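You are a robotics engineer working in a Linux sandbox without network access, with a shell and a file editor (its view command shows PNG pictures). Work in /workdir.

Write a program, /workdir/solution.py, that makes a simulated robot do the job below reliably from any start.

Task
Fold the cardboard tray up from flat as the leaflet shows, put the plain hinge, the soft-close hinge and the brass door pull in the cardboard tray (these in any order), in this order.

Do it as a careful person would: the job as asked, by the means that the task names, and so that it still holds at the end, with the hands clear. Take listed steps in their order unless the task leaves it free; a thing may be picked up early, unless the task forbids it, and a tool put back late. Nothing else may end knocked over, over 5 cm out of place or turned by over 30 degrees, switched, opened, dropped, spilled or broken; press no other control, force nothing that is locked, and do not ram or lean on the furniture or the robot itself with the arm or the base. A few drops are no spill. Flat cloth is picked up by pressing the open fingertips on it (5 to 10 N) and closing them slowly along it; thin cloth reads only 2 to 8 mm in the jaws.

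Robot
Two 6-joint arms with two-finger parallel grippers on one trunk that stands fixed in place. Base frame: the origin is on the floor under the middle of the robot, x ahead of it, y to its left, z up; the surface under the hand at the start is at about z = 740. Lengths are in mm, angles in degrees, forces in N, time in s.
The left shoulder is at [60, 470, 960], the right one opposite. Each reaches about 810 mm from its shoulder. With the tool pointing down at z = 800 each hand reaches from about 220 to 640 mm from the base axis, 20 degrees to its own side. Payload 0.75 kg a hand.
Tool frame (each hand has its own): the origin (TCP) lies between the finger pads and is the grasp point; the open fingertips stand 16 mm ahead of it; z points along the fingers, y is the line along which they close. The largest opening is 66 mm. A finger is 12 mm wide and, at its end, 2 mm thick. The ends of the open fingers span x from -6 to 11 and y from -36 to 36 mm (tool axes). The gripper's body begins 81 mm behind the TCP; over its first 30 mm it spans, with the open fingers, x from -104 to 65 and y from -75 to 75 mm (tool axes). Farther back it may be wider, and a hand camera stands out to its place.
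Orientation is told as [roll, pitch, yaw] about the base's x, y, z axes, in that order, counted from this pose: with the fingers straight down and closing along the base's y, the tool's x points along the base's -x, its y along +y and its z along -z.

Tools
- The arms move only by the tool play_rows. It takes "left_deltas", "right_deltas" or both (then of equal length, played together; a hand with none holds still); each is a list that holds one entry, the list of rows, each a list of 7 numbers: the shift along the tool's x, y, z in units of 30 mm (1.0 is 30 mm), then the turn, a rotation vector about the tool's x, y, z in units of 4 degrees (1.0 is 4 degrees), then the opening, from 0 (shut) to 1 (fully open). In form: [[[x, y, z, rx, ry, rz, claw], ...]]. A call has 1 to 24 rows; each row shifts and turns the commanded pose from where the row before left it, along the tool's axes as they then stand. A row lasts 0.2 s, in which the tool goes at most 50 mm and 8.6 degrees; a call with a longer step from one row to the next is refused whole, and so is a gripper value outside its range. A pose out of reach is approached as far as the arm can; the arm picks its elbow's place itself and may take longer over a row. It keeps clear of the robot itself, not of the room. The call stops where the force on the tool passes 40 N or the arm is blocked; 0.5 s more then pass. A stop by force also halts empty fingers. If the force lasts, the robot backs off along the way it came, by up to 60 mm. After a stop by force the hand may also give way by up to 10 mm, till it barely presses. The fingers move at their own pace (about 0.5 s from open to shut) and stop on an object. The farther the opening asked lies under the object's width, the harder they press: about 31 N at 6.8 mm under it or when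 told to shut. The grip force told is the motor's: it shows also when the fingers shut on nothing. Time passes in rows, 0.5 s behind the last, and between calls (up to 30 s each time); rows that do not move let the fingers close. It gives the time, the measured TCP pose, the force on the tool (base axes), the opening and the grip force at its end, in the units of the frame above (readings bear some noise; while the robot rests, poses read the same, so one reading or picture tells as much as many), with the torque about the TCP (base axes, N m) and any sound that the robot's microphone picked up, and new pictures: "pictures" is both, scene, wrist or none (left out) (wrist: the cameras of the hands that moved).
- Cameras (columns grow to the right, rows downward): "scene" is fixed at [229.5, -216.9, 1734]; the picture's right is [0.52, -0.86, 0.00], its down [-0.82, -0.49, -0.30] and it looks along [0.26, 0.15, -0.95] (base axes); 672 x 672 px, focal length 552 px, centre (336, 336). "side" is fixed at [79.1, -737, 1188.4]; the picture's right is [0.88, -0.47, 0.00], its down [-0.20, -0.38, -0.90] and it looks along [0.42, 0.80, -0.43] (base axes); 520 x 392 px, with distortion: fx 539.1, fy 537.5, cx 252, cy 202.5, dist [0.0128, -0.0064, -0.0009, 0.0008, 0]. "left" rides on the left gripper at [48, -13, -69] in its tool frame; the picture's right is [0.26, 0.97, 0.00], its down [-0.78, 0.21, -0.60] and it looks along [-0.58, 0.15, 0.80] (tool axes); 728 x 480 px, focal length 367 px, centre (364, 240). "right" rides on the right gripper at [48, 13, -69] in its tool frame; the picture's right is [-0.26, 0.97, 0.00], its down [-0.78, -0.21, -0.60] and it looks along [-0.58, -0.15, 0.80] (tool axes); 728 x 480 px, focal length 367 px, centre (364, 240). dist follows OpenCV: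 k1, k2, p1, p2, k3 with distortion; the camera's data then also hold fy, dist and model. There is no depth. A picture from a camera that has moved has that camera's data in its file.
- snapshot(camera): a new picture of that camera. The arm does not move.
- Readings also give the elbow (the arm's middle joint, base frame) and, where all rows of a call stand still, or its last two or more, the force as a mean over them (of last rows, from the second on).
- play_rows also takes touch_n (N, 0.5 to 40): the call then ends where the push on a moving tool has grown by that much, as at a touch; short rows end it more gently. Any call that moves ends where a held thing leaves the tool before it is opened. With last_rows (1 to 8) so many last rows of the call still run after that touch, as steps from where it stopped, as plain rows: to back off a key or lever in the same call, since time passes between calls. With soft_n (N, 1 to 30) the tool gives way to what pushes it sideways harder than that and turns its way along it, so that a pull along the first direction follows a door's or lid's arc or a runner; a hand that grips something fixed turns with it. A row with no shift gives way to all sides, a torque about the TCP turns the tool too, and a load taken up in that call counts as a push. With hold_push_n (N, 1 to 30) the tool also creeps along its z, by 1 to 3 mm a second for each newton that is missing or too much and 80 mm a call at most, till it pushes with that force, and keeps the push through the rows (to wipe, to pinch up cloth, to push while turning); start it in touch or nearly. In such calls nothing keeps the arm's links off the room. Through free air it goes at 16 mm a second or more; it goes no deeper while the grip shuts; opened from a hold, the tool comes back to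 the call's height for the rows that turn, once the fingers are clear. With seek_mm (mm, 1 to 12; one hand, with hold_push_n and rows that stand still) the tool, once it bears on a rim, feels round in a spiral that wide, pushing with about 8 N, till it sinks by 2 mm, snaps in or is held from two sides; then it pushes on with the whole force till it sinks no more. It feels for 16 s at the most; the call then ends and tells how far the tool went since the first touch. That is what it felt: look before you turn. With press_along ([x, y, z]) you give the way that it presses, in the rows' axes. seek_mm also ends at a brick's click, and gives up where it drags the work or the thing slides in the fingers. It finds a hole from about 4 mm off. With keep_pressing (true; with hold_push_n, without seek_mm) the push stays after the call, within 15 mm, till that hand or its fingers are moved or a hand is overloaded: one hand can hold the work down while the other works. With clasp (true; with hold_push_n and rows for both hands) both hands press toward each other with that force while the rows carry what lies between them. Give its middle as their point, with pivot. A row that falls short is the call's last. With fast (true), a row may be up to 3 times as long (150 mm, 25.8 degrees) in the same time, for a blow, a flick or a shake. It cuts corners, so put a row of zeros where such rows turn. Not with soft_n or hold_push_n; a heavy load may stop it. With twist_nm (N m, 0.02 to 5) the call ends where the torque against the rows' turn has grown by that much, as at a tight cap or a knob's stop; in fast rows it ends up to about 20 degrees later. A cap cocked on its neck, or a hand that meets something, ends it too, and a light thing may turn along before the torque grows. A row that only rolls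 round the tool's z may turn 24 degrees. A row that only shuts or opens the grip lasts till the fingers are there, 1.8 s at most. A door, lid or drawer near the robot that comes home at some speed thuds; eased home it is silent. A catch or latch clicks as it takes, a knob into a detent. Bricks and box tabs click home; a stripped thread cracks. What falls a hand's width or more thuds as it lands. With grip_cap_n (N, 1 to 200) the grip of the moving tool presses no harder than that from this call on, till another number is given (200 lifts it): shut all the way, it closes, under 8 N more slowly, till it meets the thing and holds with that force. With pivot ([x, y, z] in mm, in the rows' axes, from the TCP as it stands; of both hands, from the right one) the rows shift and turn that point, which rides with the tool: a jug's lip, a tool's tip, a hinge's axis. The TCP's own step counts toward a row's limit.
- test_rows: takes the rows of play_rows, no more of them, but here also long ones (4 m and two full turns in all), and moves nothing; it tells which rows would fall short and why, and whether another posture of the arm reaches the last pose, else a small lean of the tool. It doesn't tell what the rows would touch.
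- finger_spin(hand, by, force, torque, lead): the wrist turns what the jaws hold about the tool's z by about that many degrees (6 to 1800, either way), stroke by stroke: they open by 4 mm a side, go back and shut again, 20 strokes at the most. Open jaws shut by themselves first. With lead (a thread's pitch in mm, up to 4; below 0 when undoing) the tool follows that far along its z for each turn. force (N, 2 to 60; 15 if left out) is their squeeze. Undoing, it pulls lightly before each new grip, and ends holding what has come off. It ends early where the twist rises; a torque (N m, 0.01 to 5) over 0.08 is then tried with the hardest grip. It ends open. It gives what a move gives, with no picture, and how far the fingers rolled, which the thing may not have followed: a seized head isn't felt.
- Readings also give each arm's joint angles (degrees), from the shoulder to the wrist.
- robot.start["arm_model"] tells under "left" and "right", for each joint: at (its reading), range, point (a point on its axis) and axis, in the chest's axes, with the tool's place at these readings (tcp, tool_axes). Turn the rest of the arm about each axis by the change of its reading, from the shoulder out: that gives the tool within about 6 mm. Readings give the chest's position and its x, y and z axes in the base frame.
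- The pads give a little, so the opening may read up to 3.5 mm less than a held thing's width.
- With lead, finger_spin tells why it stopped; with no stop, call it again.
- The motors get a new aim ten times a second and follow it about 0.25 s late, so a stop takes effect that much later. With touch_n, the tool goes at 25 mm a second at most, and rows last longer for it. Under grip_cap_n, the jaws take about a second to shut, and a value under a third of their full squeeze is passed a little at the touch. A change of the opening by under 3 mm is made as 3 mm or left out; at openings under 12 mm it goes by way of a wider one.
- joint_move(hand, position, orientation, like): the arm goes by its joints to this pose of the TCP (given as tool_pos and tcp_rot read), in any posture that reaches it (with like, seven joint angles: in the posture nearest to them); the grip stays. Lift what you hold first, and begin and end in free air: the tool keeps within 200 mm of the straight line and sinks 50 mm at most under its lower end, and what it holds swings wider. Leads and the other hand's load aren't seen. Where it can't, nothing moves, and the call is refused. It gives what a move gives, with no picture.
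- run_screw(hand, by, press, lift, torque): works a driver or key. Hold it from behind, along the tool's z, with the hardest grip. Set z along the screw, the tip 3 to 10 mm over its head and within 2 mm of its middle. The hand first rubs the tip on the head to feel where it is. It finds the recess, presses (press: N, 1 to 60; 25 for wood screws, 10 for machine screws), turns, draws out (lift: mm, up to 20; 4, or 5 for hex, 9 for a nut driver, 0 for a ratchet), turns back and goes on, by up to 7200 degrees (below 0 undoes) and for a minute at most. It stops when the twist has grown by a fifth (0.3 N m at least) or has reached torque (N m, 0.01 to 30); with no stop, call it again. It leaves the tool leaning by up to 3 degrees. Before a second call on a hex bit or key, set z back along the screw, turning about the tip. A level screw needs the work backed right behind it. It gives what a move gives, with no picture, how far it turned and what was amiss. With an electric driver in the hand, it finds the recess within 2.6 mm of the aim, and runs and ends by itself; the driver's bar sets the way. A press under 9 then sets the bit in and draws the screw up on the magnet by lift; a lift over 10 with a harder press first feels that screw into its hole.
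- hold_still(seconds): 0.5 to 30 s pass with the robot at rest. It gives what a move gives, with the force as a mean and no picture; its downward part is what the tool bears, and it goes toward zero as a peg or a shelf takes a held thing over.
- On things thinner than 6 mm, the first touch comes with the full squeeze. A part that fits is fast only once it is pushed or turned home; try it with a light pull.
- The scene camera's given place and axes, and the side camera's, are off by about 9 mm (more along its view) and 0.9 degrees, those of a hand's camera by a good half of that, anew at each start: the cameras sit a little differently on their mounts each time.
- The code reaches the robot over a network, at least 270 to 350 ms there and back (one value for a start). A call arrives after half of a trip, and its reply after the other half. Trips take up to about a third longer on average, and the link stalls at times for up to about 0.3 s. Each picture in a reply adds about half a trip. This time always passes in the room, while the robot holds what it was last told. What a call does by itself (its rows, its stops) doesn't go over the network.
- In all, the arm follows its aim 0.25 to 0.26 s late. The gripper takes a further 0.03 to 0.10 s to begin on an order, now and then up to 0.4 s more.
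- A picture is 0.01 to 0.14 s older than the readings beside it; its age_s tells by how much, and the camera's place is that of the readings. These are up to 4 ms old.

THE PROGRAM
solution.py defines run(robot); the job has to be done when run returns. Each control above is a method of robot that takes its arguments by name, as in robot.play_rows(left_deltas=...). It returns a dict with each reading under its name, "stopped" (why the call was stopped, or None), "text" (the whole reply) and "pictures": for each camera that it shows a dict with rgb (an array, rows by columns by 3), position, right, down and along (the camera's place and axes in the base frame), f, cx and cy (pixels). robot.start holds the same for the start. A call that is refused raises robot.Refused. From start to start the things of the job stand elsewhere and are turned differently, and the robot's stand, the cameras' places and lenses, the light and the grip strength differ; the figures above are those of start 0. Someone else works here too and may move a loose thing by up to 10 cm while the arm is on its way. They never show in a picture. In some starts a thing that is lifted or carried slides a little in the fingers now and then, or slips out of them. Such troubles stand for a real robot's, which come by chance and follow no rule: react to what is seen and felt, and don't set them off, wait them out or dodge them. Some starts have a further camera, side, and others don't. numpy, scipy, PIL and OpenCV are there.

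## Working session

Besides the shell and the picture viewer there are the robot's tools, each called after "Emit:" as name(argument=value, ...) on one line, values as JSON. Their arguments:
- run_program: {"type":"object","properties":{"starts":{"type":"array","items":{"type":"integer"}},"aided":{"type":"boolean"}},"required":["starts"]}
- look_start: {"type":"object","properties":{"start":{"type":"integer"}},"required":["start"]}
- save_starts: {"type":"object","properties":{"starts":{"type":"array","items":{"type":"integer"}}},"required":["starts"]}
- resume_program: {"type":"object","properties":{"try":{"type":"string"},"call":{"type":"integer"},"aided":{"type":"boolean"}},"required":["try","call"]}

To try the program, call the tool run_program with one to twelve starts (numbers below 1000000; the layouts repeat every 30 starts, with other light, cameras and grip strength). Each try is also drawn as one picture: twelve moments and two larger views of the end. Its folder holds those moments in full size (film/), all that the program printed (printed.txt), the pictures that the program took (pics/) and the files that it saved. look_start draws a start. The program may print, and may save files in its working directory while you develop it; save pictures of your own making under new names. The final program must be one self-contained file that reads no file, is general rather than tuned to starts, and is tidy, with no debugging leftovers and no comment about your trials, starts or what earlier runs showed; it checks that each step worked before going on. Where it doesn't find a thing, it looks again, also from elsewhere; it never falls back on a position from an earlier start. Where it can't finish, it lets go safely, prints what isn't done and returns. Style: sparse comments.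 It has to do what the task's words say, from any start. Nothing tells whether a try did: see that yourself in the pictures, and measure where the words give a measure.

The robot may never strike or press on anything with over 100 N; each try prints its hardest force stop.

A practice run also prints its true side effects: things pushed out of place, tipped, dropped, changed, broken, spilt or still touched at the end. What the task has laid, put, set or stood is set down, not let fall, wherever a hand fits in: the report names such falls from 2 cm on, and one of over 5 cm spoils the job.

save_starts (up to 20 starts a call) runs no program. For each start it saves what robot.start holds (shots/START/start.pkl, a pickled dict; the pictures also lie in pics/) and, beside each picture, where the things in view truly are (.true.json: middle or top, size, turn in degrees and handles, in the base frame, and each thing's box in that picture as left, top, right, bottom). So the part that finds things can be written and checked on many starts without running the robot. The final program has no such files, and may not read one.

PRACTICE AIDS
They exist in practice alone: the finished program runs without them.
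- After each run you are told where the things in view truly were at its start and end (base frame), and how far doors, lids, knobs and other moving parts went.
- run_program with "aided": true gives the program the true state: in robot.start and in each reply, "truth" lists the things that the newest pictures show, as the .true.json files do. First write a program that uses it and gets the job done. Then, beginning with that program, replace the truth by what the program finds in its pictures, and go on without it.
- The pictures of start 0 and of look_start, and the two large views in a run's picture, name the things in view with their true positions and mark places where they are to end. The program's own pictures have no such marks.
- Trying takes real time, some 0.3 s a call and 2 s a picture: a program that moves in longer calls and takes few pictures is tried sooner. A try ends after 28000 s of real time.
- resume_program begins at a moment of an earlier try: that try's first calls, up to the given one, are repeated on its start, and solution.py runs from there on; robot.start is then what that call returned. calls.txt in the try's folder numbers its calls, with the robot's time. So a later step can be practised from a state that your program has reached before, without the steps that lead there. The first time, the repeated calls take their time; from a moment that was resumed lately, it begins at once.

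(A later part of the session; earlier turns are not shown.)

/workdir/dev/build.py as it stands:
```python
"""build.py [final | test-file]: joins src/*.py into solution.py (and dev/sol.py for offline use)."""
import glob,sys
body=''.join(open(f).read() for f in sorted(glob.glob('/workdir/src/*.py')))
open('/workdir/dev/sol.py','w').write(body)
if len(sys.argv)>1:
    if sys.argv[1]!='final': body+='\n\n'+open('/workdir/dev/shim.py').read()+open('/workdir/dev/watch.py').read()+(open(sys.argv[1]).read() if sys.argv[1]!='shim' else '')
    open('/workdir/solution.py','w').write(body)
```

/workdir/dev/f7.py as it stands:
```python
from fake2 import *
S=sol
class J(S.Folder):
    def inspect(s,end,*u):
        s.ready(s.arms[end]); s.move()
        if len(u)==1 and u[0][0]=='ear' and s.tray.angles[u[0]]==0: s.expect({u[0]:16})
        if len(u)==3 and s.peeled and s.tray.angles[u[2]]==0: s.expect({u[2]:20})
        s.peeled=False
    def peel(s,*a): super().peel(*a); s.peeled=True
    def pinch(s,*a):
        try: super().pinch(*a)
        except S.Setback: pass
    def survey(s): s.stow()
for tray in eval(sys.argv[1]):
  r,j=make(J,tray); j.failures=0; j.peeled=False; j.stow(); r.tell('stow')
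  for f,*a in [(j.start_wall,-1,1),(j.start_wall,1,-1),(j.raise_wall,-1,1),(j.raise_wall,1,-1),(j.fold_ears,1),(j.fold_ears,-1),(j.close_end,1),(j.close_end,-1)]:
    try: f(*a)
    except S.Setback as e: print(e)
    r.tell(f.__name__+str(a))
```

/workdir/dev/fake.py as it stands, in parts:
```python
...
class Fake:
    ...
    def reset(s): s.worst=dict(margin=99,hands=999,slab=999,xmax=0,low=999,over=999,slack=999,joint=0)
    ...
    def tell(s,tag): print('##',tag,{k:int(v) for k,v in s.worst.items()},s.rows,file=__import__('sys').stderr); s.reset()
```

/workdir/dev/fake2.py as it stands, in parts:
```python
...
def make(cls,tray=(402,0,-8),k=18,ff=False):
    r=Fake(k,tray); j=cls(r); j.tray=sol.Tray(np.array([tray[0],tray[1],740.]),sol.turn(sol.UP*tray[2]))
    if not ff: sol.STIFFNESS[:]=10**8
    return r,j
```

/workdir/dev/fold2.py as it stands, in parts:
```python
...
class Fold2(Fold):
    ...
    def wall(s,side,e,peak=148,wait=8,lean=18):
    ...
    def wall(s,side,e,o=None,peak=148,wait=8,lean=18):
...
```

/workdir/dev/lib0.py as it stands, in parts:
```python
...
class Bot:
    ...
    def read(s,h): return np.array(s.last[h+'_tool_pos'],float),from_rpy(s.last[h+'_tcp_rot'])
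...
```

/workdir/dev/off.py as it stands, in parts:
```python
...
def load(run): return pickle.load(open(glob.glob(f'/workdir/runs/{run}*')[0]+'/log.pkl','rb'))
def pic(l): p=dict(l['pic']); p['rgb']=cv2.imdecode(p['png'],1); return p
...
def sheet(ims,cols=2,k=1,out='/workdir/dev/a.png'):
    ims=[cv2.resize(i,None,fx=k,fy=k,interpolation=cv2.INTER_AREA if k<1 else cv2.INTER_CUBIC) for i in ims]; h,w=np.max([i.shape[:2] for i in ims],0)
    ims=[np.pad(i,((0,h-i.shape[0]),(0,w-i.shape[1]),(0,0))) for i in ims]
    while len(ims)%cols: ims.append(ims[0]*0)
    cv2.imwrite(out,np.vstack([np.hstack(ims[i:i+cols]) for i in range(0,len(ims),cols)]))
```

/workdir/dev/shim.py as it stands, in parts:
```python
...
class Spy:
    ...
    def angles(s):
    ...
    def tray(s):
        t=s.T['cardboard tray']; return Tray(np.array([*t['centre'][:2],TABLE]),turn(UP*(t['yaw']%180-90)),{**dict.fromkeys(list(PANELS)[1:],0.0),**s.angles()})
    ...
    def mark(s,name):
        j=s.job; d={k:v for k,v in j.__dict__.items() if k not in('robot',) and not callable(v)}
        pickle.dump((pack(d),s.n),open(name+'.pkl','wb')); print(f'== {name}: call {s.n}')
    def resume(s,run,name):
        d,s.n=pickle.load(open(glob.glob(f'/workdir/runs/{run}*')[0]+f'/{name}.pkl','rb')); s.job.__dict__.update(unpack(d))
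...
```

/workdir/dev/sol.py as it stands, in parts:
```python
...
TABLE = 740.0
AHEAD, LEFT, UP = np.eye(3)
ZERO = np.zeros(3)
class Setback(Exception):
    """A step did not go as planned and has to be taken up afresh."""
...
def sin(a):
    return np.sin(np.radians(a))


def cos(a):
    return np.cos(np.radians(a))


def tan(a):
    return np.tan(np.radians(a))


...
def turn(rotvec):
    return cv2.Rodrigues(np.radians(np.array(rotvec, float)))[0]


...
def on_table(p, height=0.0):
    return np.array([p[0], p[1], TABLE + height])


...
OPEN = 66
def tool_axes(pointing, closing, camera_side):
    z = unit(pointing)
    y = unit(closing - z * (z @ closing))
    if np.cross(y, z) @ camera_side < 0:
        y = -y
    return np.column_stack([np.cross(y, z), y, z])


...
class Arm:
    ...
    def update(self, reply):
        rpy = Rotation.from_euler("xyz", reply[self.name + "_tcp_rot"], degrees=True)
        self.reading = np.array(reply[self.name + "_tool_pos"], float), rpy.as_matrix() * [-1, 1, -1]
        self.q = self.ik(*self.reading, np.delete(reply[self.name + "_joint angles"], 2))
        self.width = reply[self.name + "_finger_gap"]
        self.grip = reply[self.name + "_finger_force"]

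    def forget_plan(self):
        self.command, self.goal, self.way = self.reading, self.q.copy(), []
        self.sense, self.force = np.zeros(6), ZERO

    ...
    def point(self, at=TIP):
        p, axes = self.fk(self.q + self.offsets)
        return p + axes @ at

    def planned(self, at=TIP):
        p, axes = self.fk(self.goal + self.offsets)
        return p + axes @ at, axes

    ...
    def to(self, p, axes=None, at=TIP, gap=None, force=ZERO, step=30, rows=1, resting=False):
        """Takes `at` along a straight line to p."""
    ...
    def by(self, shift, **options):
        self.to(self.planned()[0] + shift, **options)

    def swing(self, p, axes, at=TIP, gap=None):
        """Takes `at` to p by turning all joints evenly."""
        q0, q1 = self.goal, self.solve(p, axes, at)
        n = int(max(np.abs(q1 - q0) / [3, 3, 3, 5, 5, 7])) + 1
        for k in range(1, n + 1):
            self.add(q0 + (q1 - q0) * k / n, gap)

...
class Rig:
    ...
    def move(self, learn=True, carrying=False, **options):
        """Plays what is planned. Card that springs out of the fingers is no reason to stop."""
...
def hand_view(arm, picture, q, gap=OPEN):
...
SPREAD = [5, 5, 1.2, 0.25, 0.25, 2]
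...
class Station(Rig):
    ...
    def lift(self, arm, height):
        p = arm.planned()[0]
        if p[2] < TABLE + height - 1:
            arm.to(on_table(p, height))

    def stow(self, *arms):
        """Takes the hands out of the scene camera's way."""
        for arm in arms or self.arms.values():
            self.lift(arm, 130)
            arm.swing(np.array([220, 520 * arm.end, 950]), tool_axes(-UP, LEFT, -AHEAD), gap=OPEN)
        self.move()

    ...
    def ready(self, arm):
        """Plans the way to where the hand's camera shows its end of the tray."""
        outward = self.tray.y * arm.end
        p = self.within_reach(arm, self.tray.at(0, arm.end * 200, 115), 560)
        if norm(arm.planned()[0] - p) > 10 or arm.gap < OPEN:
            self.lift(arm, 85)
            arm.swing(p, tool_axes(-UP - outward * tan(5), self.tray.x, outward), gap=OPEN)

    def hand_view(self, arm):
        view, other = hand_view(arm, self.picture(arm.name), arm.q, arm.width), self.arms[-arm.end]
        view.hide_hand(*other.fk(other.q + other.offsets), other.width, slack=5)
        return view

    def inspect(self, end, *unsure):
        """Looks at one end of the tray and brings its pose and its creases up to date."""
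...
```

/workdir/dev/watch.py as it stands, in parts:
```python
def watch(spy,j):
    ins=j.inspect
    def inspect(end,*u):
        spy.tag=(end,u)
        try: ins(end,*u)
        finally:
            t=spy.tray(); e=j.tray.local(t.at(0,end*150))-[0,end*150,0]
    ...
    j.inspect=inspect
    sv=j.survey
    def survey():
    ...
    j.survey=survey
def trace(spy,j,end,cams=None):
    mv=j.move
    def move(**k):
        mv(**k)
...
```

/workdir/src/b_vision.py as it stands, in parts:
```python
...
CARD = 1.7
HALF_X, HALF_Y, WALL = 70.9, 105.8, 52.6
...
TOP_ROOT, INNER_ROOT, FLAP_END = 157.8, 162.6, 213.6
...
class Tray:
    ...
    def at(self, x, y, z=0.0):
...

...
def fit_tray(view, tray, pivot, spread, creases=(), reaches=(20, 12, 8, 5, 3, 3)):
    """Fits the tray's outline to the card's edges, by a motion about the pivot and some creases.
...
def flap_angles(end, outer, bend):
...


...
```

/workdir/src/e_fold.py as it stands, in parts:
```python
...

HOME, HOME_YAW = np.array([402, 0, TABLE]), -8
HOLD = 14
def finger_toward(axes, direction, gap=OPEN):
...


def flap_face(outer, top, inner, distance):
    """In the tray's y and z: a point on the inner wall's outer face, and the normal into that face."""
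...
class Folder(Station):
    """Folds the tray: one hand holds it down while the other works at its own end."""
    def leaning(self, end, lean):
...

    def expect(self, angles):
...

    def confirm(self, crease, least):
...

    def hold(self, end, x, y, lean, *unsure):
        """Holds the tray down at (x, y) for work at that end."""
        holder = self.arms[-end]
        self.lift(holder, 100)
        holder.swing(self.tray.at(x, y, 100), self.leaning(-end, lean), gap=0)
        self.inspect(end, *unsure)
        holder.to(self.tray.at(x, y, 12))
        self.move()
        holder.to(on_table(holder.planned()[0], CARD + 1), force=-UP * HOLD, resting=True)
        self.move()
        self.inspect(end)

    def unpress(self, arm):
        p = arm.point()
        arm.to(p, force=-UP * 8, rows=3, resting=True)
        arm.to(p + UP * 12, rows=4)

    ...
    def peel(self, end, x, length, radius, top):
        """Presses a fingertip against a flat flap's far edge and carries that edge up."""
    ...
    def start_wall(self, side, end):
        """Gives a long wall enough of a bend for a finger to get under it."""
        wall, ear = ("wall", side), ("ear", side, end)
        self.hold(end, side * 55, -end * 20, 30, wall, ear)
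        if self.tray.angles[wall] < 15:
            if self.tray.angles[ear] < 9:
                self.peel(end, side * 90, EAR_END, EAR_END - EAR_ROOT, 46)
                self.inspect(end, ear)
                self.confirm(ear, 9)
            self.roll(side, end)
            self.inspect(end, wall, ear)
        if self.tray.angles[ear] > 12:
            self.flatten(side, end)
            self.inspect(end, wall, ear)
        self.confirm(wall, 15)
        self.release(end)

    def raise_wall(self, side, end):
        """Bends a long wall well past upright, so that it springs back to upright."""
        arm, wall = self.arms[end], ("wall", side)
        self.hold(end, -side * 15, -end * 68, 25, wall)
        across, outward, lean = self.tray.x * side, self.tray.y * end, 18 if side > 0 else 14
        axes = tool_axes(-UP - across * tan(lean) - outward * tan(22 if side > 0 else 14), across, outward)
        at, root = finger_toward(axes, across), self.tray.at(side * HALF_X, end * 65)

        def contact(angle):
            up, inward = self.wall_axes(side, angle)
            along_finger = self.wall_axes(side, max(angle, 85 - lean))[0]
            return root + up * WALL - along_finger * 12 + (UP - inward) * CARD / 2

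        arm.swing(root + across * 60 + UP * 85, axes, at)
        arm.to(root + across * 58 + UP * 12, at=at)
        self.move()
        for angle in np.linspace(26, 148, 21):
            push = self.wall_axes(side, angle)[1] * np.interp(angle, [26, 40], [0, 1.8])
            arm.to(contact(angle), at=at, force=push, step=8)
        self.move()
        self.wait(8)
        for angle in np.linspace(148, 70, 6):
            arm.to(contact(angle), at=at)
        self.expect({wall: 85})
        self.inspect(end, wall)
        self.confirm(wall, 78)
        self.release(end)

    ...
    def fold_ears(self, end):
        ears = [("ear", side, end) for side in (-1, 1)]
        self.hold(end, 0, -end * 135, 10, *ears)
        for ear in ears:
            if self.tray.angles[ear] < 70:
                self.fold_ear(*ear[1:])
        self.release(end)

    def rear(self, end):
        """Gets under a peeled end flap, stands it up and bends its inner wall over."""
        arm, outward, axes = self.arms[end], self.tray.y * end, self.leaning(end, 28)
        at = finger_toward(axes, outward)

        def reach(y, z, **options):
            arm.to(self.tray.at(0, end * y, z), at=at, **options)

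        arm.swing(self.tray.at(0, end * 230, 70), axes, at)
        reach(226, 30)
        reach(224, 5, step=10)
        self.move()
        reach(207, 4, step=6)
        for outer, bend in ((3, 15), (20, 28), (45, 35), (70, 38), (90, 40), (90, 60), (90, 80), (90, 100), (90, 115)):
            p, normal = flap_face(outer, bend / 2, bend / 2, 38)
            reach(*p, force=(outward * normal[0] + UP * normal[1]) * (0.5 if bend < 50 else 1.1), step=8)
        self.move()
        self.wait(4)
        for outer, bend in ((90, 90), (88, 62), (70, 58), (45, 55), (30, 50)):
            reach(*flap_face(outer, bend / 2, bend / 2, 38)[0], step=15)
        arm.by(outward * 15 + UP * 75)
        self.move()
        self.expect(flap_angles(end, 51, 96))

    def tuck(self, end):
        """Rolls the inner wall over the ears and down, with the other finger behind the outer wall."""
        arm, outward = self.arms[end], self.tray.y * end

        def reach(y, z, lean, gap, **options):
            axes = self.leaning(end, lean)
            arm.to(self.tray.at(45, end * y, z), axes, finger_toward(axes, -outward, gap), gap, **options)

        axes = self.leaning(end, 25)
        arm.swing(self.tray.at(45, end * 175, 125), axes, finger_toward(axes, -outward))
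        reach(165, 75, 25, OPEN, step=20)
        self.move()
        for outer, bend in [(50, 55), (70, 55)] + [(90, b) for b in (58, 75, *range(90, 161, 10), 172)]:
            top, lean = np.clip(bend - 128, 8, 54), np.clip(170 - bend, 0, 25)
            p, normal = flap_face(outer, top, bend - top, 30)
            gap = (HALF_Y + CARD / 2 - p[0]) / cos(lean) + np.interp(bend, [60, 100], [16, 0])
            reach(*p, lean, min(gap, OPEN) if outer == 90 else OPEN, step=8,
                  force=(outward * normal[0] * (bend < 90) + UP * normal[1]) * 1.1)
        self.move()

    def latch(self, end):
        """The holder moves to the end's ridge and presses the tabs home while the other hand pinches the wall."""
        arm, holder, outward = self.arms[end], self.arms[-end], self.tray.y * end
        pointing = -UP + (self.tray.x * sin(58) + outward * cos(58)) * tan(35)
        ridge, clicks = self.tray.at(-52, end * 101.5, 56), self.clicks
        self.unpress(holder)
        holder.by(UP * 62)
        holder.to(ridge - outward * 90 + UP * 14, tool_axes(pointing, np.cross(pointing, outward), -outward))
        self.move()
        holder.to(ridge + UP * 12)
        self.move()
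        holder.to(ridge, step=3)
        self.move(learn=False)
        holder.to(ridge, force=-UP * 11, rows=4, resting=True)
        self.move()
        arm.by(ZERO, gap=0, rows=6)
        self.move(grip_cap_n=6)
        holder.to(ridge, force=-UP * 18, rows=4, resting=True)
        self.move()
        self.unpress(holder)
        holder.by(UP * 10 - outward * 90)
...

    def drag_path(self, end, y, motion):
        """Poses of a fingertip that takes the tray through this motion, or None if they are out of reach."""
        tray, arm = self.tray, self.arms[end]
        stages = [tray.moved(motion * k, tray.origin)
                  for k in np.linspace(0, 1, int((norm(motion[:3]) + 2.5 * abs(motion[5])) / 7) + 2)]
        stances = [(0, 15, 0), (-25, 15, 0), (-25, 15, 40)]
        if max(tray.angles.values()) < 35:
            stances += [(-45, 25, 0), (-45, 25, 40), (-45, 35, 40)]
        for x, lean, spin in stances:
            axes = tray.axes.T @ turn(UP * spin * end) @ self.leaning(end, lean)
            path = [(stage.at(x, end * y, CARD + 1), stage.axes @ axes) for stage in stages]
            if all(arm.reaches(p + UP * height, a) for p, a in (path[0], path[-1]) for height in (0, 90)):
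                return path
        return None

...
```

View /workdir/dev/a.png

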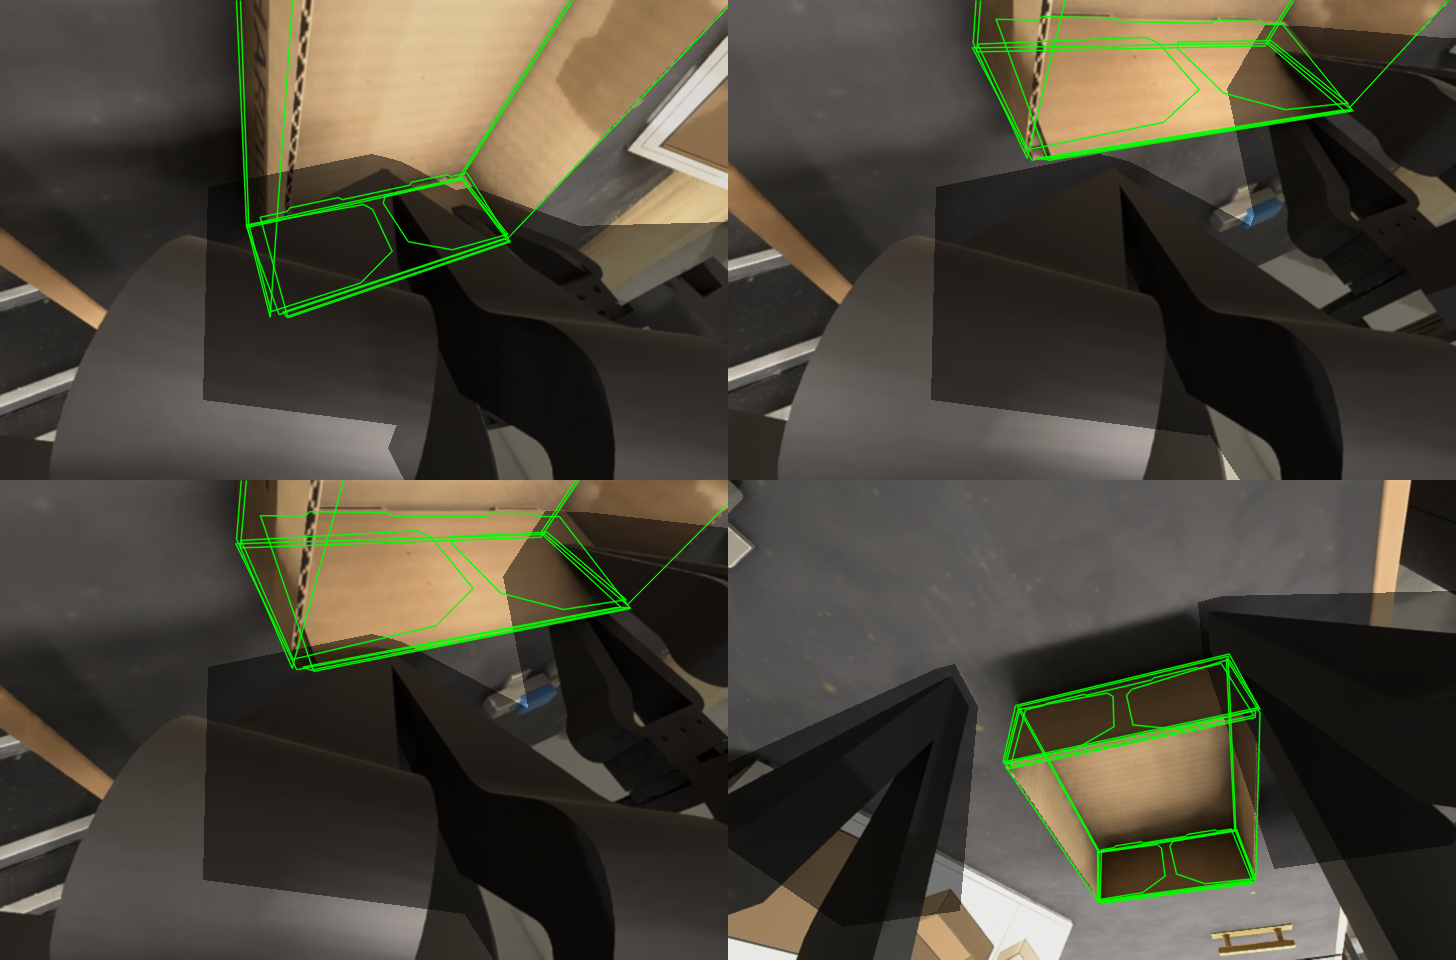

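```bash
cd /workdir; python3 - <<'E'
s=open('src/e_fold.py').read()
a=s.index('    def tuck(self, end):'); b=s.index('    def drag_path(')
s=s[:a]+'''    def tuck(self, end):
        """Rolls the inner wall over the ears and down, with the other finger behind the outer wall."""
        arm, outward = self.arms[end], self.tray.y * end

        def reach(y, z, lean, gap, **options):
            axes = self.leaning(end, lean)
            arm.to(self.tray.at(45, end * y, z), axes, finger_toward(axes, -outward, gap), gap, **options)

        axes = self.leaning(end, 25)
        arm.swing(self.tray.at(45, end * 175, 125), axes, finger_toward(axes, -outward))
        if self.tray.angles["top", end] + self.tray.angles["inner", end] < 85:
            reach(165, 75, 25, OPEN, step=20)
            stages, steepest = [(50, 55), (70, 55)] + [(90, b) for b in (58, 75, *range(90, 161, 10), 172)], 25
        else:
            reach(108, 90, -8, OPEN)
            reach(92, 45, -8, OPEN, step=6)
            for gap in range(60, 23, -6):
                reach(np.interp(gap, [24, 60], [82, 91]), np.interp(gap, [24, 60], [39, 45]), (24 - gap) / 5, gap)
            stages, steepest = [(90, b) for b in (130, 140, 150, 160, 172)], 0
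        self.move()
        for outer, bend in stages:
            top, lean = np.clip(bend - 128, 8, 54), np.clip(170 - bend, 0, steepest)
            p, normal = flap_face(outer, top, bend - top, 30)
            gap = (HALF_Y + CARD / 2 - p[0]) / cos(lean) + np.interp(bend, [60, 100], [16, 0])
            reach(*p, lean, min(gap, OPEN) if outer == 90 else OPEN, step=8,
                  force=(outward * normal[0] * (bend < 90) + UP * normal[1]) * 1.1)
        self.move()
        self.expect({("outer", end): 90, ("top", end): 40, ("inner", end): 131})

    def latch(self, end):
        """The holder moves to the end's ridge and presses the tabs home while the other hand pinches the wall."""
        arm, holder, outward = self.arms[end], self.arms[-end], self.tray.y * end
        pointing = -UP + (self.tray.x * sin(58) + outward * cos(58)) * tan(35)
        ridge, loose, clicks = self.tray.at(-52, end * 103, 56), arm.gap, self.clicks
        self.unpress(holder)
        holder.by(UP * 62)
        holder.to(ridge - outward * 90 + UP * 14, tool_axes(pointing, np.cross(pointing, outward), -outward))
        self.move()
        for offset, force in ((1.5, 18), (4, 21), (-1, 21)):
            arm.by(ZERO, gap=loose)
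            holder.to(ridge + UP * 13)
            self.move()
            seen, share, _ = fit_tray(self.hand_view(holder), self.tray, ridge, SPREAD, [("wall", -1)])
            spot = (seen if share > 0.5 else self.tray).at(-52, end * (103 + offset), 56)
            holder.to(spot + UP * 7)
            holder.to(spot, step=3)
            self.move(learn=False)
            holder.to(spot, force=-UP * 11, rows=4, resting=True)
            self.move()
            arm.by(ZERO, gap=0, rows=6)
            self.move(grip_cap_n=6)
            holder.to(spot, force=-UP * force, rows=4, resting=True)
            self.move()
            self.unpress(holder)
            self.move()
            if self.clicks > clicks:
                break
        holder.by(UP * 10 - outward * 90)
        self.move()
        arm.by(ZERO, gap=OPEN, rows=4)
        self.lift(arm, 100)
        self.move(grip_cap_n=200)
        self.ready(holder)
        self.expect(flap_angles(end, 90, 180) if self.clicks > clicks else flap_angles(end, 52, 105))

    def close_end(self, end):
        outer, top, inner = flap = ("outer", end), ("top", end), ("inner", end)
        self.hold(end, -25, -end * 42, 15, *flap)
        if self.tray.angles[outer] < 35:
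            if sum(self.tray.angles[c] for c in flap) < 12:
                self.peel(end, 0, FLAP_END, FLAP_END - TOP_ROOT - 2.4, 55)
                self.inspect(end, *flap)
                if sum(self.tray.angles[c] for c in flap) < 12:
                    raise Setback("the end flap still lies flat")
            self.rear(end)
            self.inspect(end, *flap)
            self.confirm(outer, 35)
        self.tuck(end)
        self.latch(end)
        self.inspect(end, *flap)
        self.confirm(outer, 82)

'''+s[b:]
s=s.replace("self.expect(flap_angles(end, 51, 96))","self.expect(flap_angles(end, 50, 64))").replace("np.array([402, 0, TABLE]), -8","np.array([402, 0, TABLE]), -7.5")
open('src/e_fold.py','w').write(s)
E
cd dev; cat > x3.py <<'E'
def test(spy):
    j=spy.job=Folder(spy); j.failures=0; watch(spy,j)
    spy.resume('047_start18','s6'); spy.n=252
    for a in j.arms.values(): a.update(spy.start); a.forget_plan(); a.gap=66
    j.expect(flap_angles(-1,52,105))
    tk=j.tuck
    def tuck(end): trace(spy,j,end,('right',)); tk(end)
    j.tuck=tuck
    j.close_end(-1); spy.mark('s7')
E
python3 build.py x3.py
```

```text
(no output)
```

Emit:
resume_program(try="047_start18", call=251, aided=true)

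```text
start 18: the program ran to its end; ended at 795 s after 60 calls; force stops 0; side effects: none; picture: runs/049_start18/film.png
truly, at the start (base frame, mm): cardboard tray middle [444.0, -6.0, 741.0], turned -80.0 degrees; plain hinge middle [343.0, -306.0, 750.0], turned -1.0 degrees; cardboard tray inside top [448.0, -5.0, 742.0], turned -80.0 degrees; soft-close hinge middle [554.0, -272.0, 754.0], turned -169.0 degrees; brass door pull middle [368.0, 429.0, 754.0], turned -5.0 degrees; cardboard tray right front ear middle [374.0, -156.0, 741.0], turned to 0.0 degrees (shut 90.0, open 0.0); cardboard tray right outer wall middle [467.0, -136.0, 741.0], turned to 0.0 degrees (shut 90.0, open 0.0); cardboard tray right wall top middle [472.0, -164.0, 741.0], turned to 0.0 degrees (shut 90.0, open 0.0); cardboard tray left front ear middle [326.0, 110.0, 741.0], turned to 0.0 degrees (shut 90.0, open 0.0); cardboard tray right inner wall middle [477.0, -191.0, 741.0], turned to 0.0 degrees (shut 90.0, open 0.0); cardboard tray left outer wall middle [421.0, 124.0, 741.0], turned to 0.0 degrees (shut 90.0, open 0.0); cardboard tray left wall top middle [416.0, 152.0, 741.0], turned to 0.0 degrees (shut 90.0, open 0.0); cardboard tray front wall middle [349.0, -23.0, 741.0], turned to 0.0 degrees (shut 90.0, open 0.0); cardboard tray left inner wall middle [411.0, 179.0, 741.0], turned to 0.0 degrees (shut 90.0, open 0.0); cardboard tray right back ear middle [562.0, -122.0, 741.0], turned to 0.0 degrees (shut 90.0, open 0.0); cardboard tray left back ear middle [515.0, 144.0, 741.0], turned to 0.0 degrees (shut 90.0, open 0.0)
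truly, at the end (base frame, mm): cardboard tray middle [402.0, -4.0, 741.0], turned -97.0 degrees; plain hinge middle [343.0, -306.0, 750.0], turned -1.0 degrees; cardboard tray inside top [406.0, -4.0, 742.0], turned -97.0 degrees; soft-close hinge middle [560.0, -269.0, 754.0], turned -173.0 degrees; brass door pull middle [368.0, 429.0, 754.0], turned -5.0 degrees; cardboard tray right inner wall middle [387.0, -128.0, 796.0], turned to 48.3 degrees (shut 90.0, open 0.0); cardboard tray right wall top middle [384.0, -148.0, 777.0], turned to 52.3 degrees (shut 90.0, open 0.0); cardboard tray right outer wall middle [387.0, -129.0, 758.0], turned to 40.7 degrees (shut 90.0, open 0.0); cardboard tray left wall top middle [415.0, 99.0, 793.0], turned to 85.3 degrees (shut 90.0, open 0.0); cardboard tray right front ear middle [351.0, -100.0, 765.0], turned to 93.3 degrees (shut 90.0, open 0.0); cardboard tray right back ear middle [428.0, -112.0, 765.0], turned to 88.9 degrees (shut 90.0, open 0.0); cardboard tray left outer wall middle [415.0, 101.0, 767.0], turned to 89.5 degrees (shut 90.0, open 0.0); cardboard tray left inner wall middle [415.0, 96.0, 768.0], turned to 93.9 degrees (shut 90.0, open 0.0); cardboard tray left back ear middle [453.0, 94.0, 765.0], turned to 89.6 degrees (shut 90.0, open 0.0); cardboard tray left front ear middle [376.0, 104.0, 765.0], turned to 89.6 degrees (shut 90.0, open 0.0); cardboard tray front wall middle [332.0, 5.0, 767.0], turned to 90.3 degrees (shut 90.0, open 0.0)
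truly, parts that move: cardboard tray right front ear turns from 90 (shut) to 0 (open) degrees: 0 at the start, 0 to 155.5 on the way, 93.3 at the end; cardboard tray right outer wall turns from 90 (shut) to 0 (open) degrees: 0 at the start, 0 to 90.5 on the way, 40.7 at the end; cardboard tray right wall top turns from 90 (shut) to 0 (open) degrees: 0 at the start, 0 to 90.3 on the way, 52.3 at the end; cardboard tray left front ear turns from 90 (shut) to 0 (open) degrees: 0 at the start, 0 to 89.6 on the way, 89.6 at the end; cardboard tray right inner wall turns from 90 (shut) to 0 (open) degrees: 0 at the start, 0 to 139 on the way, 48.3 at the end; cardboard tray left outer wall turns from 90 (shut) to 0 (open) degrees: 0 at the start, 0 to 89.5 on the way, 89.5 at the end; cardboard tray left wall top turns from 90 (shut) to 0 (open) degrees: 0 at the start, 0 to 86.1 on the way, 85.3 at the end; cardboard tray front wall turns from 90 (shut) to 0 (open) degrees: 0 at the start, 0 to 91.4 on the way, 90.3 at the end
.3  63.9] tray [  0.2 104.1  -0. ]
    281 [80, 89, 17] in [50.3 84.7 53.2] out [50.3 93.9 52.7] w 9.2 0.1 hold [-52.5  99.9  65.3] tray [ -2.  108.3  -0. ]
    284 [79, 88, 17] in [50.3 85.1 53.2] out [50.3 94.3 52.7] w 9.2 0.1 hold [-48.4 117.5  62. ] tray [ -2.  108.3  -0. ]
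    286 [79, 89, 17] in [50.4 85.4 53.3] out [50.4 94.6 52.8] w 9.2 0.0 hold [-52.5 114.5  55.4] tray [ -2.  108.3  -0. ]
    288 [79, 89, 18] in [50.5 94.2 52.7] out [50.5 94.2 52.7] w 0.0 25.7 hold [-52.2 114.3  55.4] tray [ -0.3 107.2  -0. ]
    290 [79, 89, 17] in [50.3 94.2 52.7] out [50.3 94.2 52.7] w 0.0 26.2 hold [-52.3 113.3  55. ] tray [ -0.3 107.2  -0. ]
    292 [79, 88, 18] in [50.2 94.2 52.7] out [50.2 94.2 52.7] w 0.0 25.8 hold [-50.9 113.1  65.7] tray [ -0.3 107.2  -0. ]
    294 [79, 88, 19] in [50.  88.9 53.2] out [50.1 98.1 52.8] w 9.2 0.0 hold [-46.8 100.6  69. ] tray [  0.2 111.2  -0. ]
    297 [78, 87, 20] in [50.  89.  53.1] out [50.  98.1 52.7] w 9.2 0.2 hold [-49.5 100.7  62.2] tray [ -1.6 111.3  -0. ]
    299 [78, 86, 21] in [50.  89.3 53.1] out [50.  98.5 52.7] w 9.2 0.0 hold [-56.8  98.6  53.6] tray [ -1.6 111.3  -0. ]
    301 [78, 86, 21] in [50.7 97.4 52.6] out [50.7 97.4 52.6] w 0.0 25.6 hold [-56.5  98.2  53.4] tray [ -0.9 110.4  -0. ]
    303 [78, 87, 20] in [50.6 97.3 52.5] out [50.6 97.3 52.5] w 0.0 25.7 hold [-56.2  97.5  53.4] tray [ -0.9 110.4  -0. ]
    305 [78, 87, 20] in [50.6 97.1 52.5] out [50.6 97.1 52.5] w 0.0 25.7 hold [-57.   97.3  68. ] tray [ -0.9 110.4  -0. ]
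    307 [78, 87, 20] in [50.6 97.1 52.5] out [50.6 97.1 52.5] w 0.0 25.7 hold [-57.3   8.5  77.1] tray [ -0.9 110.4  -0. ]
    309 [41, 52, 48] in [46.8 84.5 70.2] out [ 46.1 150.   73.7] w 65.5 0.1 hold [-57.7  10.5  82.8] tray [ -2.3 113.4  -0. ]
    311 [41, 52, 48] in [ 28.8 205.4 104.2] out [-36.7 205.2 105.7] w 65.5 0.0 hold [  -2.2 -190.1  121.2] tray [ -2.3 113.4  -0. ]
look-1 312 s0.98 [-1.7 -1.4  0.1] -0.1 w-90/90 w+88/91 e--93/93 e+-93/89 o-40/41 t-30/52 i-70/48
Traceback (most recent call last):
  File "solution.py", line 1184, in run
    try: test(spy)
         ~~~~^^^^^
  File "solution.py", line 1217, in test
    j.close_end(-1); spy.mark('s7')
    ~~~~~~~~~~~^^^^
  File "solution.py", line 1081, in close_end
    self.confirm(outer, 82)
    ~~~~~~~~~~~~^^^^^^^^^^^
  File "solution.py", line 788, in confirm
    raise Setback(f"the {crease[0]} crease stands at only {self.tray.angles[crease]:.0f} degrees")
<run_path>.Setback: the outer crease stands at only 40 degrees
```

```bash
cd /workdir; head -14 runs/049_start18/printed.txt; cat > dev/show.py <<'E'
import sys
from off import *
L={l['n']:l for l in load(sys.argv[1])}; ims=[]
for n in map(int,sys.argv[4:]):
    n=min(L,key=lambda m:abs(m-n)); im=pic(L[n])['rgb'][...,::-1].copy(); cv2.putText(im,f"{n} {L[n]['cam']}",(5,20),0,.7,(0,255,255),2); ims.append(im)
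sheet(ims,int(sys.argv[2]),float(sys.argv[3]))
E
cd dev; python3 show.py 049 3 .7 259 261 263 265 267 269
```

```text
look-1 254 s1.00 [-2.5 -1.4 -0.1] -0.1 w-86/88 w+86/87 e--93/89 e+-93/89 o-51/52 t-35/31 i-72/74
look-1 257 s0.99 [-2.9 -2.2 -0. ] -0.1 w-86/88 w+86/87 e--93/89 e+-93/89 o-51/52 t-35/31 i-72/74
    261 [63, 40, 77] in [48.9 85.8 53. ] out [ 48.9 111.3  53. ] w 25.5 3.6 hold [-24.4 -46.9   2.5] tray [ -2. 107.  -0.]
    263 [79, 76, 31] in [49.3 84.5 53.8] out [49.3 94.4 53.3] w 10.0 1.8 hold [-24.2 -47.    2.4] tray [ -2. 107.  -0.]
    266 [80, 76, 31] in [49.7 83.8 54.1] out [49.7 93.3 53.6] w 9.6 0.3 hold [-51.6   8.7  64.5] tray [ -2.2 106.   -0. ]
    268 [80, 76, 31] in [49.8 83.9 54.1] out [49.8 93.1 53.6] w 9.2 0.1 hold [-52.2 103.8  67.8] tray [ -2.2 106.   -0. ]
    271 [80, 76, 31] in [49.9 83.9 54.1] out [49.9 93.1 53.6] w 9.2 0.0 hold [-48.1 114.   59. ] tray [ -2.2 106.   -0. ]
    273 [80, 89, 17] in [49.8 84.  53.4] out [49.9 93.2 52.9] w 9.2 0.1 hold [-49.5 111.8  55.5] tray [ -2.2 106.   -0. ]
    275 [80, 90, 16] in [50.6 90.2 52.7] out [50.6 90.2 52.7] w 0.0 24.9 hold [-48.5 110.8  55.1] tray [  0.2 104.1  -0. ]
    277 [80, 90, 15] in [50.5 90.1 52.7] out [50.5 90.1 52.7] w 0.0 25.3 hold [-48.5 110.3  55.1] tray [  0.2 104.1  -0. ]
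    279 [80, 89, 16] in [50.4 90.1 52.8] out [50.4 90.1 52.8] w 0.0 25.0 hold [-47.8 110.3  63.9] tray [  0.2 104.1  -0. ]
    281 [80, 89, 17] in [50.3 84.7 53.2] out [50.3 93.9 52.7] w 9.2 0.1 hold [-52.5  99.9  65.3] tray [ -2.  108.3  -0. ]
    284 [79, 88, 17] in [50.3 85.1 53.2] out [50.3 94.3 52.7] w 9.2 0.1 hold [-48.4 117.5  62. ] tray [ -2.  108.3  -0. ]
    286 [79, 89, 17] in [50.4 85.4 53.3] out [50.4 94.6 52.8] w 9.2 0.0 hold [-52.5 114.5  55.4] tray [ -2.  108.3  -0. ]
```

View /workdir/dev/a.png

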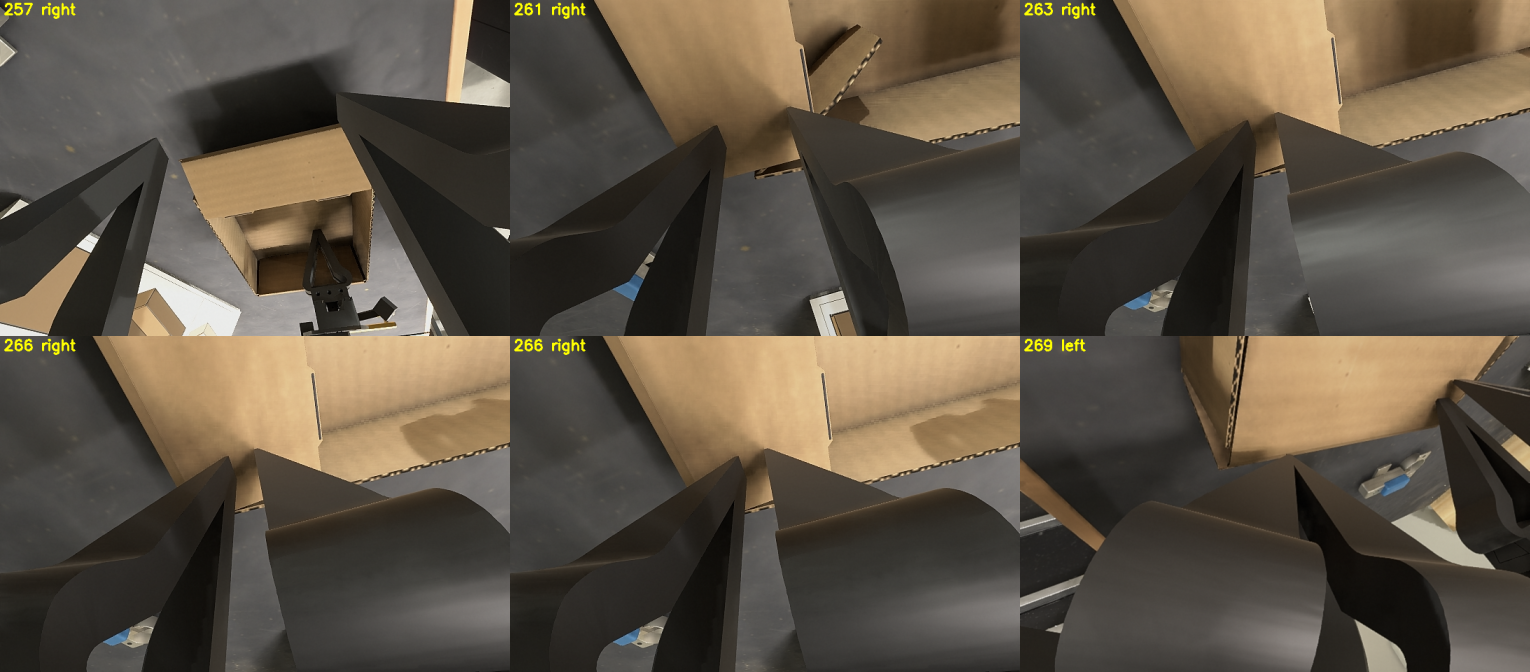

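```bash
cd /workdir; python3 - <<'E'
s=open('src/e_fold.py').read()
a=s.index('        def reach(y, z, lean, gap, **options):'); b=s.index('        self.move()\n        for outer, bend in stages:')
s=s[:a]+'''        def reach(y, z, lean, gap, finger=-1, **options):
            axes = self.leaning(end, lean)
            arm.to(self.tray.at(45, end * y, z), axes, finger_toward(axes, outward * finger, gap), gap, **options)

        axes, outer = self.leaning(end, 25), self.tray.angles["outer", end]
        arm.swing(self.tray.at(45, end * 175, 125), axes, finger_toward(axes, -outward))
        if self.tray.angles["top", end] + self.tray.angles["inner", end] < 85:
            reach(165, 75, 25, OPEN, step=20)
            stages, steepest = [(50, 55), (70, 55)] + [(90, b) for b in (58, 75, *range(90, 161, 10), 172)], 25
        else:
            behind = HALF_Y + 52 * cos(outer) + 7
            reach(behind, 90, -13, OPEN, finger=1)
            reach(behind, 52 * sin(outer) - 8, -13, OPEN, finger=1, step=10)
            reach(HALF_Y + 12, 41, -13, OPEN, finger=1, step=6)
            for gap in range(62, 25, -6):
                reach(HALF_Y, 41, max(-13, (24 - gap) / 1.2), gap, finger=1, force=-outward * 1.5, step=4)
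            stages, steepest = [(90, b) for b in (130, 140, 150, 160, 172)], 0
'''+s[b:]
s=s.replace('''        self.move()
        self.expect({("outer", end): 90, ("top", end): 40, ("inner", end): 131})
''','''        self.move()
        self.expect({("outer", end): 90, ("top", end): 40, ("inner", end): 131})
        if arm.point()[2] > TABLE + 38:
            raise Setback("the inner wall did not go down")
''')
open('src/e_fold.py','w').write(s)
E
cd dev; python3 build.py x3.py; cat > f9.py <<'E'
exec(open('f7.py').read().split('for tray in')[0])
for e in (1,-1):
  r,j=make(J,(402,0,-8)); j.failures=0; j.peeled=False; j.stow(); j.expect(S.flap_angles(e,52,105)); j.hold(e,-25,-e*42,15); r.reset(); j.tuck(e); r.tell('retuck')
E
python3 f9.py
```

```text
## retuck {'margin': 2, 'hands': 0, 'slab': 111, 'xmax': 526, 'low': 72, 'over': 72, 'slack': 6, 'joint': 2} 107
## retuck {'margin': 8, 'hands': 0, 'slab': 129, 'xmax': 506, 'low': 72, 'over': 72, 'slack': 21, 'joint': 2} 106
```

Emit:
resume_program(try="047_start18", call=251, aided=true)

```text
start 18: the program ran to its end; ended at 736 s after 11 calls; force stops 0; side effects: fittings is still touched; fittings right side is still touched; fittings right roll is still touched; fittings right inner is still touched; picture: runs/050_start18/film.png
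truly, at the start (base frame, mm): cardboard tray middle [444.0, -6.0, 741.0], turned -80.0 degrees; plain hinge middle [343.0, -306.0, 750.0], turned -1.0 degrees; cardboard tray inside top [448.0, -5.0, 742.0], turned -80.0 degrees; soft-close hinge middle [554.0, -272.0, 754.0], turned -169.0 degrees; brass door pull middle [368.0, 429.0, 754.0], turned -5.0 degrees; cardboard tray right front ear middle [374.0, -156.0, 741.0], turned to 0.0 degrees (shut 90.0, open 0.0); cardboard tray right outer wall middle [467.0, -136.0, 741.0], turned to 0.0 degrees (shut 90.0, open 0.0); cardboard tray right wall top middle [472.0, -164.0, 741.0], turned to 0.0 degrees (shut 90.0, open 0.0); cardboard tray left front ear middle [326.0, 110.0, 741.0], turned to 0.0 degrees (shut 90.0, open 0.0); cardboard tray right inner wall middle [477.0, -191.0, 741.0], turned to 0.0 degrees (shut 90.0, open 0.0); cardboard tray left outer wall middle [421.0, 124.0, 741.0], turned to 0.0 degrees (shut 90.0, open 0.0); cardboard tray left wall top middle [416.0, 152.0, 741.0], turned to 0.0 degrees (shut 90.0, open 0.0); cardboard tray front wall middle [349.0, -23.0, 741.0], turned to 0.0 degrees (shut 90.0, open 0.0); cardboard tray left inner wall middle [411.0, 179.0, 741.0], turned to 0.0 degrees (shut 90.0, open 0.0); cardboard tray right back ear middle [562.0, -122.0, 741.0], turned to 0.0 degrees (shut 90.0, open 0.0); cardboard tray left back ear middle [515.0, 144.0, 741.0], turned to 0.0 degrees (shut 90.0, open 0.0)
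truly, at the end (base frame, mm): cardboard tray middle [405.0, 3.0, 741.0], turned -98.0 degrees; plain hinge middle [343.0, -306.0, 750.0], turned -1.0 degrees; cardboard tray inside top [409.0, 3.0, 742.0], turned -98.0 degrees; soft-close hinge middle [560.0, -269.0, 754.0], turned -173.0 degrees; brass door pull middle [368.0, 429.0, 754.0], turned -5.0 degrees; cardboard tray right back ear middle [432.0, -106.0, 767.0], turned to 87.7 degrees (shut 90.0, open 0.0); cardboard tray right inner wall middle [392.0, -97.0, 792.0], turned to 102.2 degrees (shut 90.0, open 0.0); cardboard tray left inner wall middle [419.0, 103.0, 768.0], turned to 93.4 degrees (shut 90.0, open 0.0); cardboard tray left front ear middle [379.0, 111.0, 767.0], turned to 89.6 degrees (shut 90.0, open 0.0); cardboard tray right wall top middle [389.0, -122.0, 791.0], turned to 14.0 degrees (shut 90.0, open 0.0); cardboard tray right outer wall middle [390.0, -112.0, 765.0], turned to 67.0 degrees (shut 90.0, open 0.0); cardboard tray left wall top middle [419.0, 106.0, 793.0], turned to 85.8 degrees (shut 90.0, open 0.0); cardboard tray front wall middle [334.0, 13.0, 767.0], turned to 87.5 degrees (shut 90.0, open 0.0); cardboard tray right front ear middle [352.0, -95.0, 767.0], turned to 88.0 degrees (shut 90.0, open 0.0); cardboard tray back wall middle [477.0, -6.0, 767.0], turned to 87.4 degrees (shut 90.0, open 0.0); leaflet middle [728.0, 80.0, 873.0], turned -80.0 degrees
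truly, parts that move: cardboard tray right front ear turns from 90 (shut) to 0 (open) degrees: 0 at the start, 0 to 93.3 on the way, 88 at the end; cardboard tray right outer wall turns from 90 (shut) to 0 (open) degrees: 0 at the start, 0 to 75.6 on the way, 67 at the end; cardboard tray right wall top turns from 90 (shut) to 0 (open) degrees: 0 at the start, 0 to 31.4 on the way, 14 at the end; cardboard tray left front ear turns from 90 (shut) to 0 (open) degrees: 0 at the start, 0 to 89.6 on the way, 89.6 at the end; cardboard tray right inner wall turns from 90 (shut) to 0 (open) degrees: 0 at the start, 0 to 102.2 on the way, 102.2 at the end; cardboard tray left outer wall turns from 90 (shut) to 0 (open) degrees: 0 at the start, 0 to 89.5 on the way, 89.5 at the end; cardboard tray left wall top turns from 90 (shut) to 0 (open) degrees: 0 at the start, 0 to 85.9 on the way, 85.8 at the end; cardboard tray front wall turns from 90 (shut) to 0 (open) degrees: 0 at the start, 0 to 87.5 on the way, 87.5 at the end
look-1 254 s1.00 [-2.6 -1.6 -0.1] -0.1 w-86/88 w+86/87 e--93/89 e+-93/89 o-51/52 t-35/31 i-72/74
look-1 257 s0.99 [-2.9 -1.1  0. ] -0.1 w-86/88 w+86/87 e--93/89 e+-93/89 o-51/52 t-35/31 i-72/74
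    261 [75, 9, 101] in [50.8 67.7 44.6] out [ 50.4 119.5  45.8] w 51.8 32.9 hold [-23.4 -47.2   2.7] tray [ -1.  105.9   0. ]
    263 [67, 14, 102] in [51.1 74.8 43.7] out [ 50.6 126.6  42.9] w 51.8 32.8 hold [-23.3 -47.1   2.7] tray [ -2. 106.   0.]
Traceback (most recent call last):
  File "solution.py", line 1188, in run
    try: test(spy)
         ~~~~^^^^^
  File "solution.py", line 1221, in test
    j.close_end(-1); spy.mark('s7')
    ~~~~~~~~~~~^^^^
  File "solution.py", line 1082, in close_end
    self.tuck(end)
    ~~~~~~~~~^^^^^
  File "solution.py", line 1219, in tuck
    def tuck(end): trace(spy,j,end,('right',)); tk(end)
                                                ~~^^^^^
  File "solution.py", line 1032, in tuck
    raise Setback("the inner wall did not go down")
<run_path>.Setback: the inner wall did not go down
```

```bash
cd /workdir; python3 - <<'E'
s=open('src/e_fold.py').read()
a=s.index('    def tuck(self, end):'); b=s.index('        self.move()\n        for outer, bend in stages:')
s=s[:a]+'''    def bend(self, end):
        return self.tray.angles["top", end] + self.tray.angles["inner", end]

    def tuck(self, end, sprung):
        """Rolls the inner wall over the ears and down, with the other finger behind the outer wall.

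        A flap that has sprung back from an earlier tuck is first stood up by that other finger.
        """
        arm, outward = self.arms[end], self.tray.y * end

        def reach(y, z, lean, gap, finger=-1, **options):
            axes = turn(self.tray.y * min(lean, 0) * 0.7) @ self.leaning(end, lean)
            arm.to(self.tray.at(45, end * y, z), axes, finger_toward(axes, outward * finger, gap), gap, **options)

        axes, outer = self.leaning(end, 25), self.tray.angles["outer", end]
        arm.swing(self.tray.at(45, end * 175, 125), axes, finger_toward(axes, -outward))
        if sprung:
            behind = HALF_Y + 52 * cos(outer) + 8
            reach(behind, 90, -18, OPEN, finger=1)
            reach(behind, 52 * sin(outer) - 8, -18, OPEN, finger=1, step=10)
            reach(HALF_Y + 12, 41, -18, OPEN, finger=1, step=6)
            for gap, lean in ((OPEN, -18), (58, -18), (50, -18), (42, -18), (36, -12), (31, -6), (26, 0)):
                reach(HALF_Y, 41, lean, gap, finger=1, force=-outward * 2, step=4, rows=2)
            stages, steepest = [(90, b) for b in (130, 140, 150, 160, 172)], 0
        else:
            reach(165, 75, 25, OPEN, step=20)
            stages, steepest = [(50, 55), (70, 55)] + [(90, b) for b in (58, 75, *range(90, 161, 10), 172)], 25
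'''+s[b:]
a=s.index('    def close_end(self, end):'); b=s.index('    def drag_path(')
s=s[:a]+'''    def close_end(self, end):
        outer, *_ = flap = ("outer", end), ("top", end), ("inner", end)
        self.inspect(end, *flap)
        if self.tray.angles[outer] > 82:
            return
        sprung = self.bend(end) > 85
        if not sprung:
            self.hold(end, (-25, -end * 42, CARD), 15)
        else:
            self.hold(end, (0, -end * 103, 54) if self.tray.angles["outer", -end] > 82 else (0, -end * 135, CARD), 20)
        if self.tray.angles[outer] < 35 and not sprung:
            if self.bend(end) < 12:
                self.peel(end, 0, FLAP_END, FLAP_END - TOP_ROOT - 2.4, 55)
                self.inspect(end, *flap)
                if self.bend(end) < 12:
                    raise Setback("the end flap still lies flat")
            self.rear(end)
            self.inspect(end, *flap)
            self.confirm(outer, 35)
        self.tuck(end, sprung)
        self.latch(end)
        self.inspect(end, *flap)
        self.confirm(outer, 82)

'''+s[b:]
a=s.index('    def hold(self, end'); b=s.index('    def unpress(')
s=s[:a]+'''    def hold(self, end, spot, lean, *unsure):
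        """Holds the tray down at that spot for work at that end."""
        holder = self.arms[-end]
        self.lift(holder, 100)
        holder.swing(self.tray.at(*spot[:2], 100), self.leaning(-end, lean), gap=0)
        self.inspect(end, *unsure)
        holder.to(self.tray.at(*spot) + UP * 10)
        self.move()
        holder.to(on_table(holder.planned()[0], spot[2] + 1), force=-UP * HOLD, resting=True)
        self.move()
        self.inspect(end)

'''+s[b:]
s=s.replace("self.hold(end, side * 55, -end * 20, 30,","self.hold(end, (side * 55, -end * 20, CARD), 30,").replace("self.hold(end, -side * 15, -end * 68, 25,","self.hold(end, (-side * 15, -end * 68, CARD), 25,").replace("self.hold(end, 0, -end * 135, 10,","self.hold(end, (0, -end * 135, CARD), 10,")
s=s.replace("        holder.by(UP * 62)\n","        self.lift(holder, 76)\n")
open('src/e_fold.py','w').write(s)
E
cd dev; sed -i "s/def tuck(end): trace(spy,j,end,('right',)); tk(end)/def tuck(end,s): trace(spy,j,end,('right',)); tk(end,s)/" x3.py; python3 build.py x3.py; cat > f9.py <<'E'
exec(open('f7.py').read().split('for tray in')[0])
for e in (1,-1):
  r,j=make(J,(402,0,-8)); j.failures=0; j.peeled=False; j.stow(); j.expect(S.flap_angles(e,52,105)); j.hold(e,(0,-e*103,54),20); r.reset(); j.tuck(e,True); r.tell('retuck')
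E
python3 f9.py
```

```text
## retuck {'margin': 8, 'hands': 43, 'slab': 130, 'xmax': 526, 'low': 63, 'over': 90, 'slack': 25, 'joint': 2} 110
## retuck {'margin': 9, 'hands': 43, 'slab': 148, 'xmax': 498, 'low': 63, 'over': 91, 'slack': 27, 'joint': 2} 110
```

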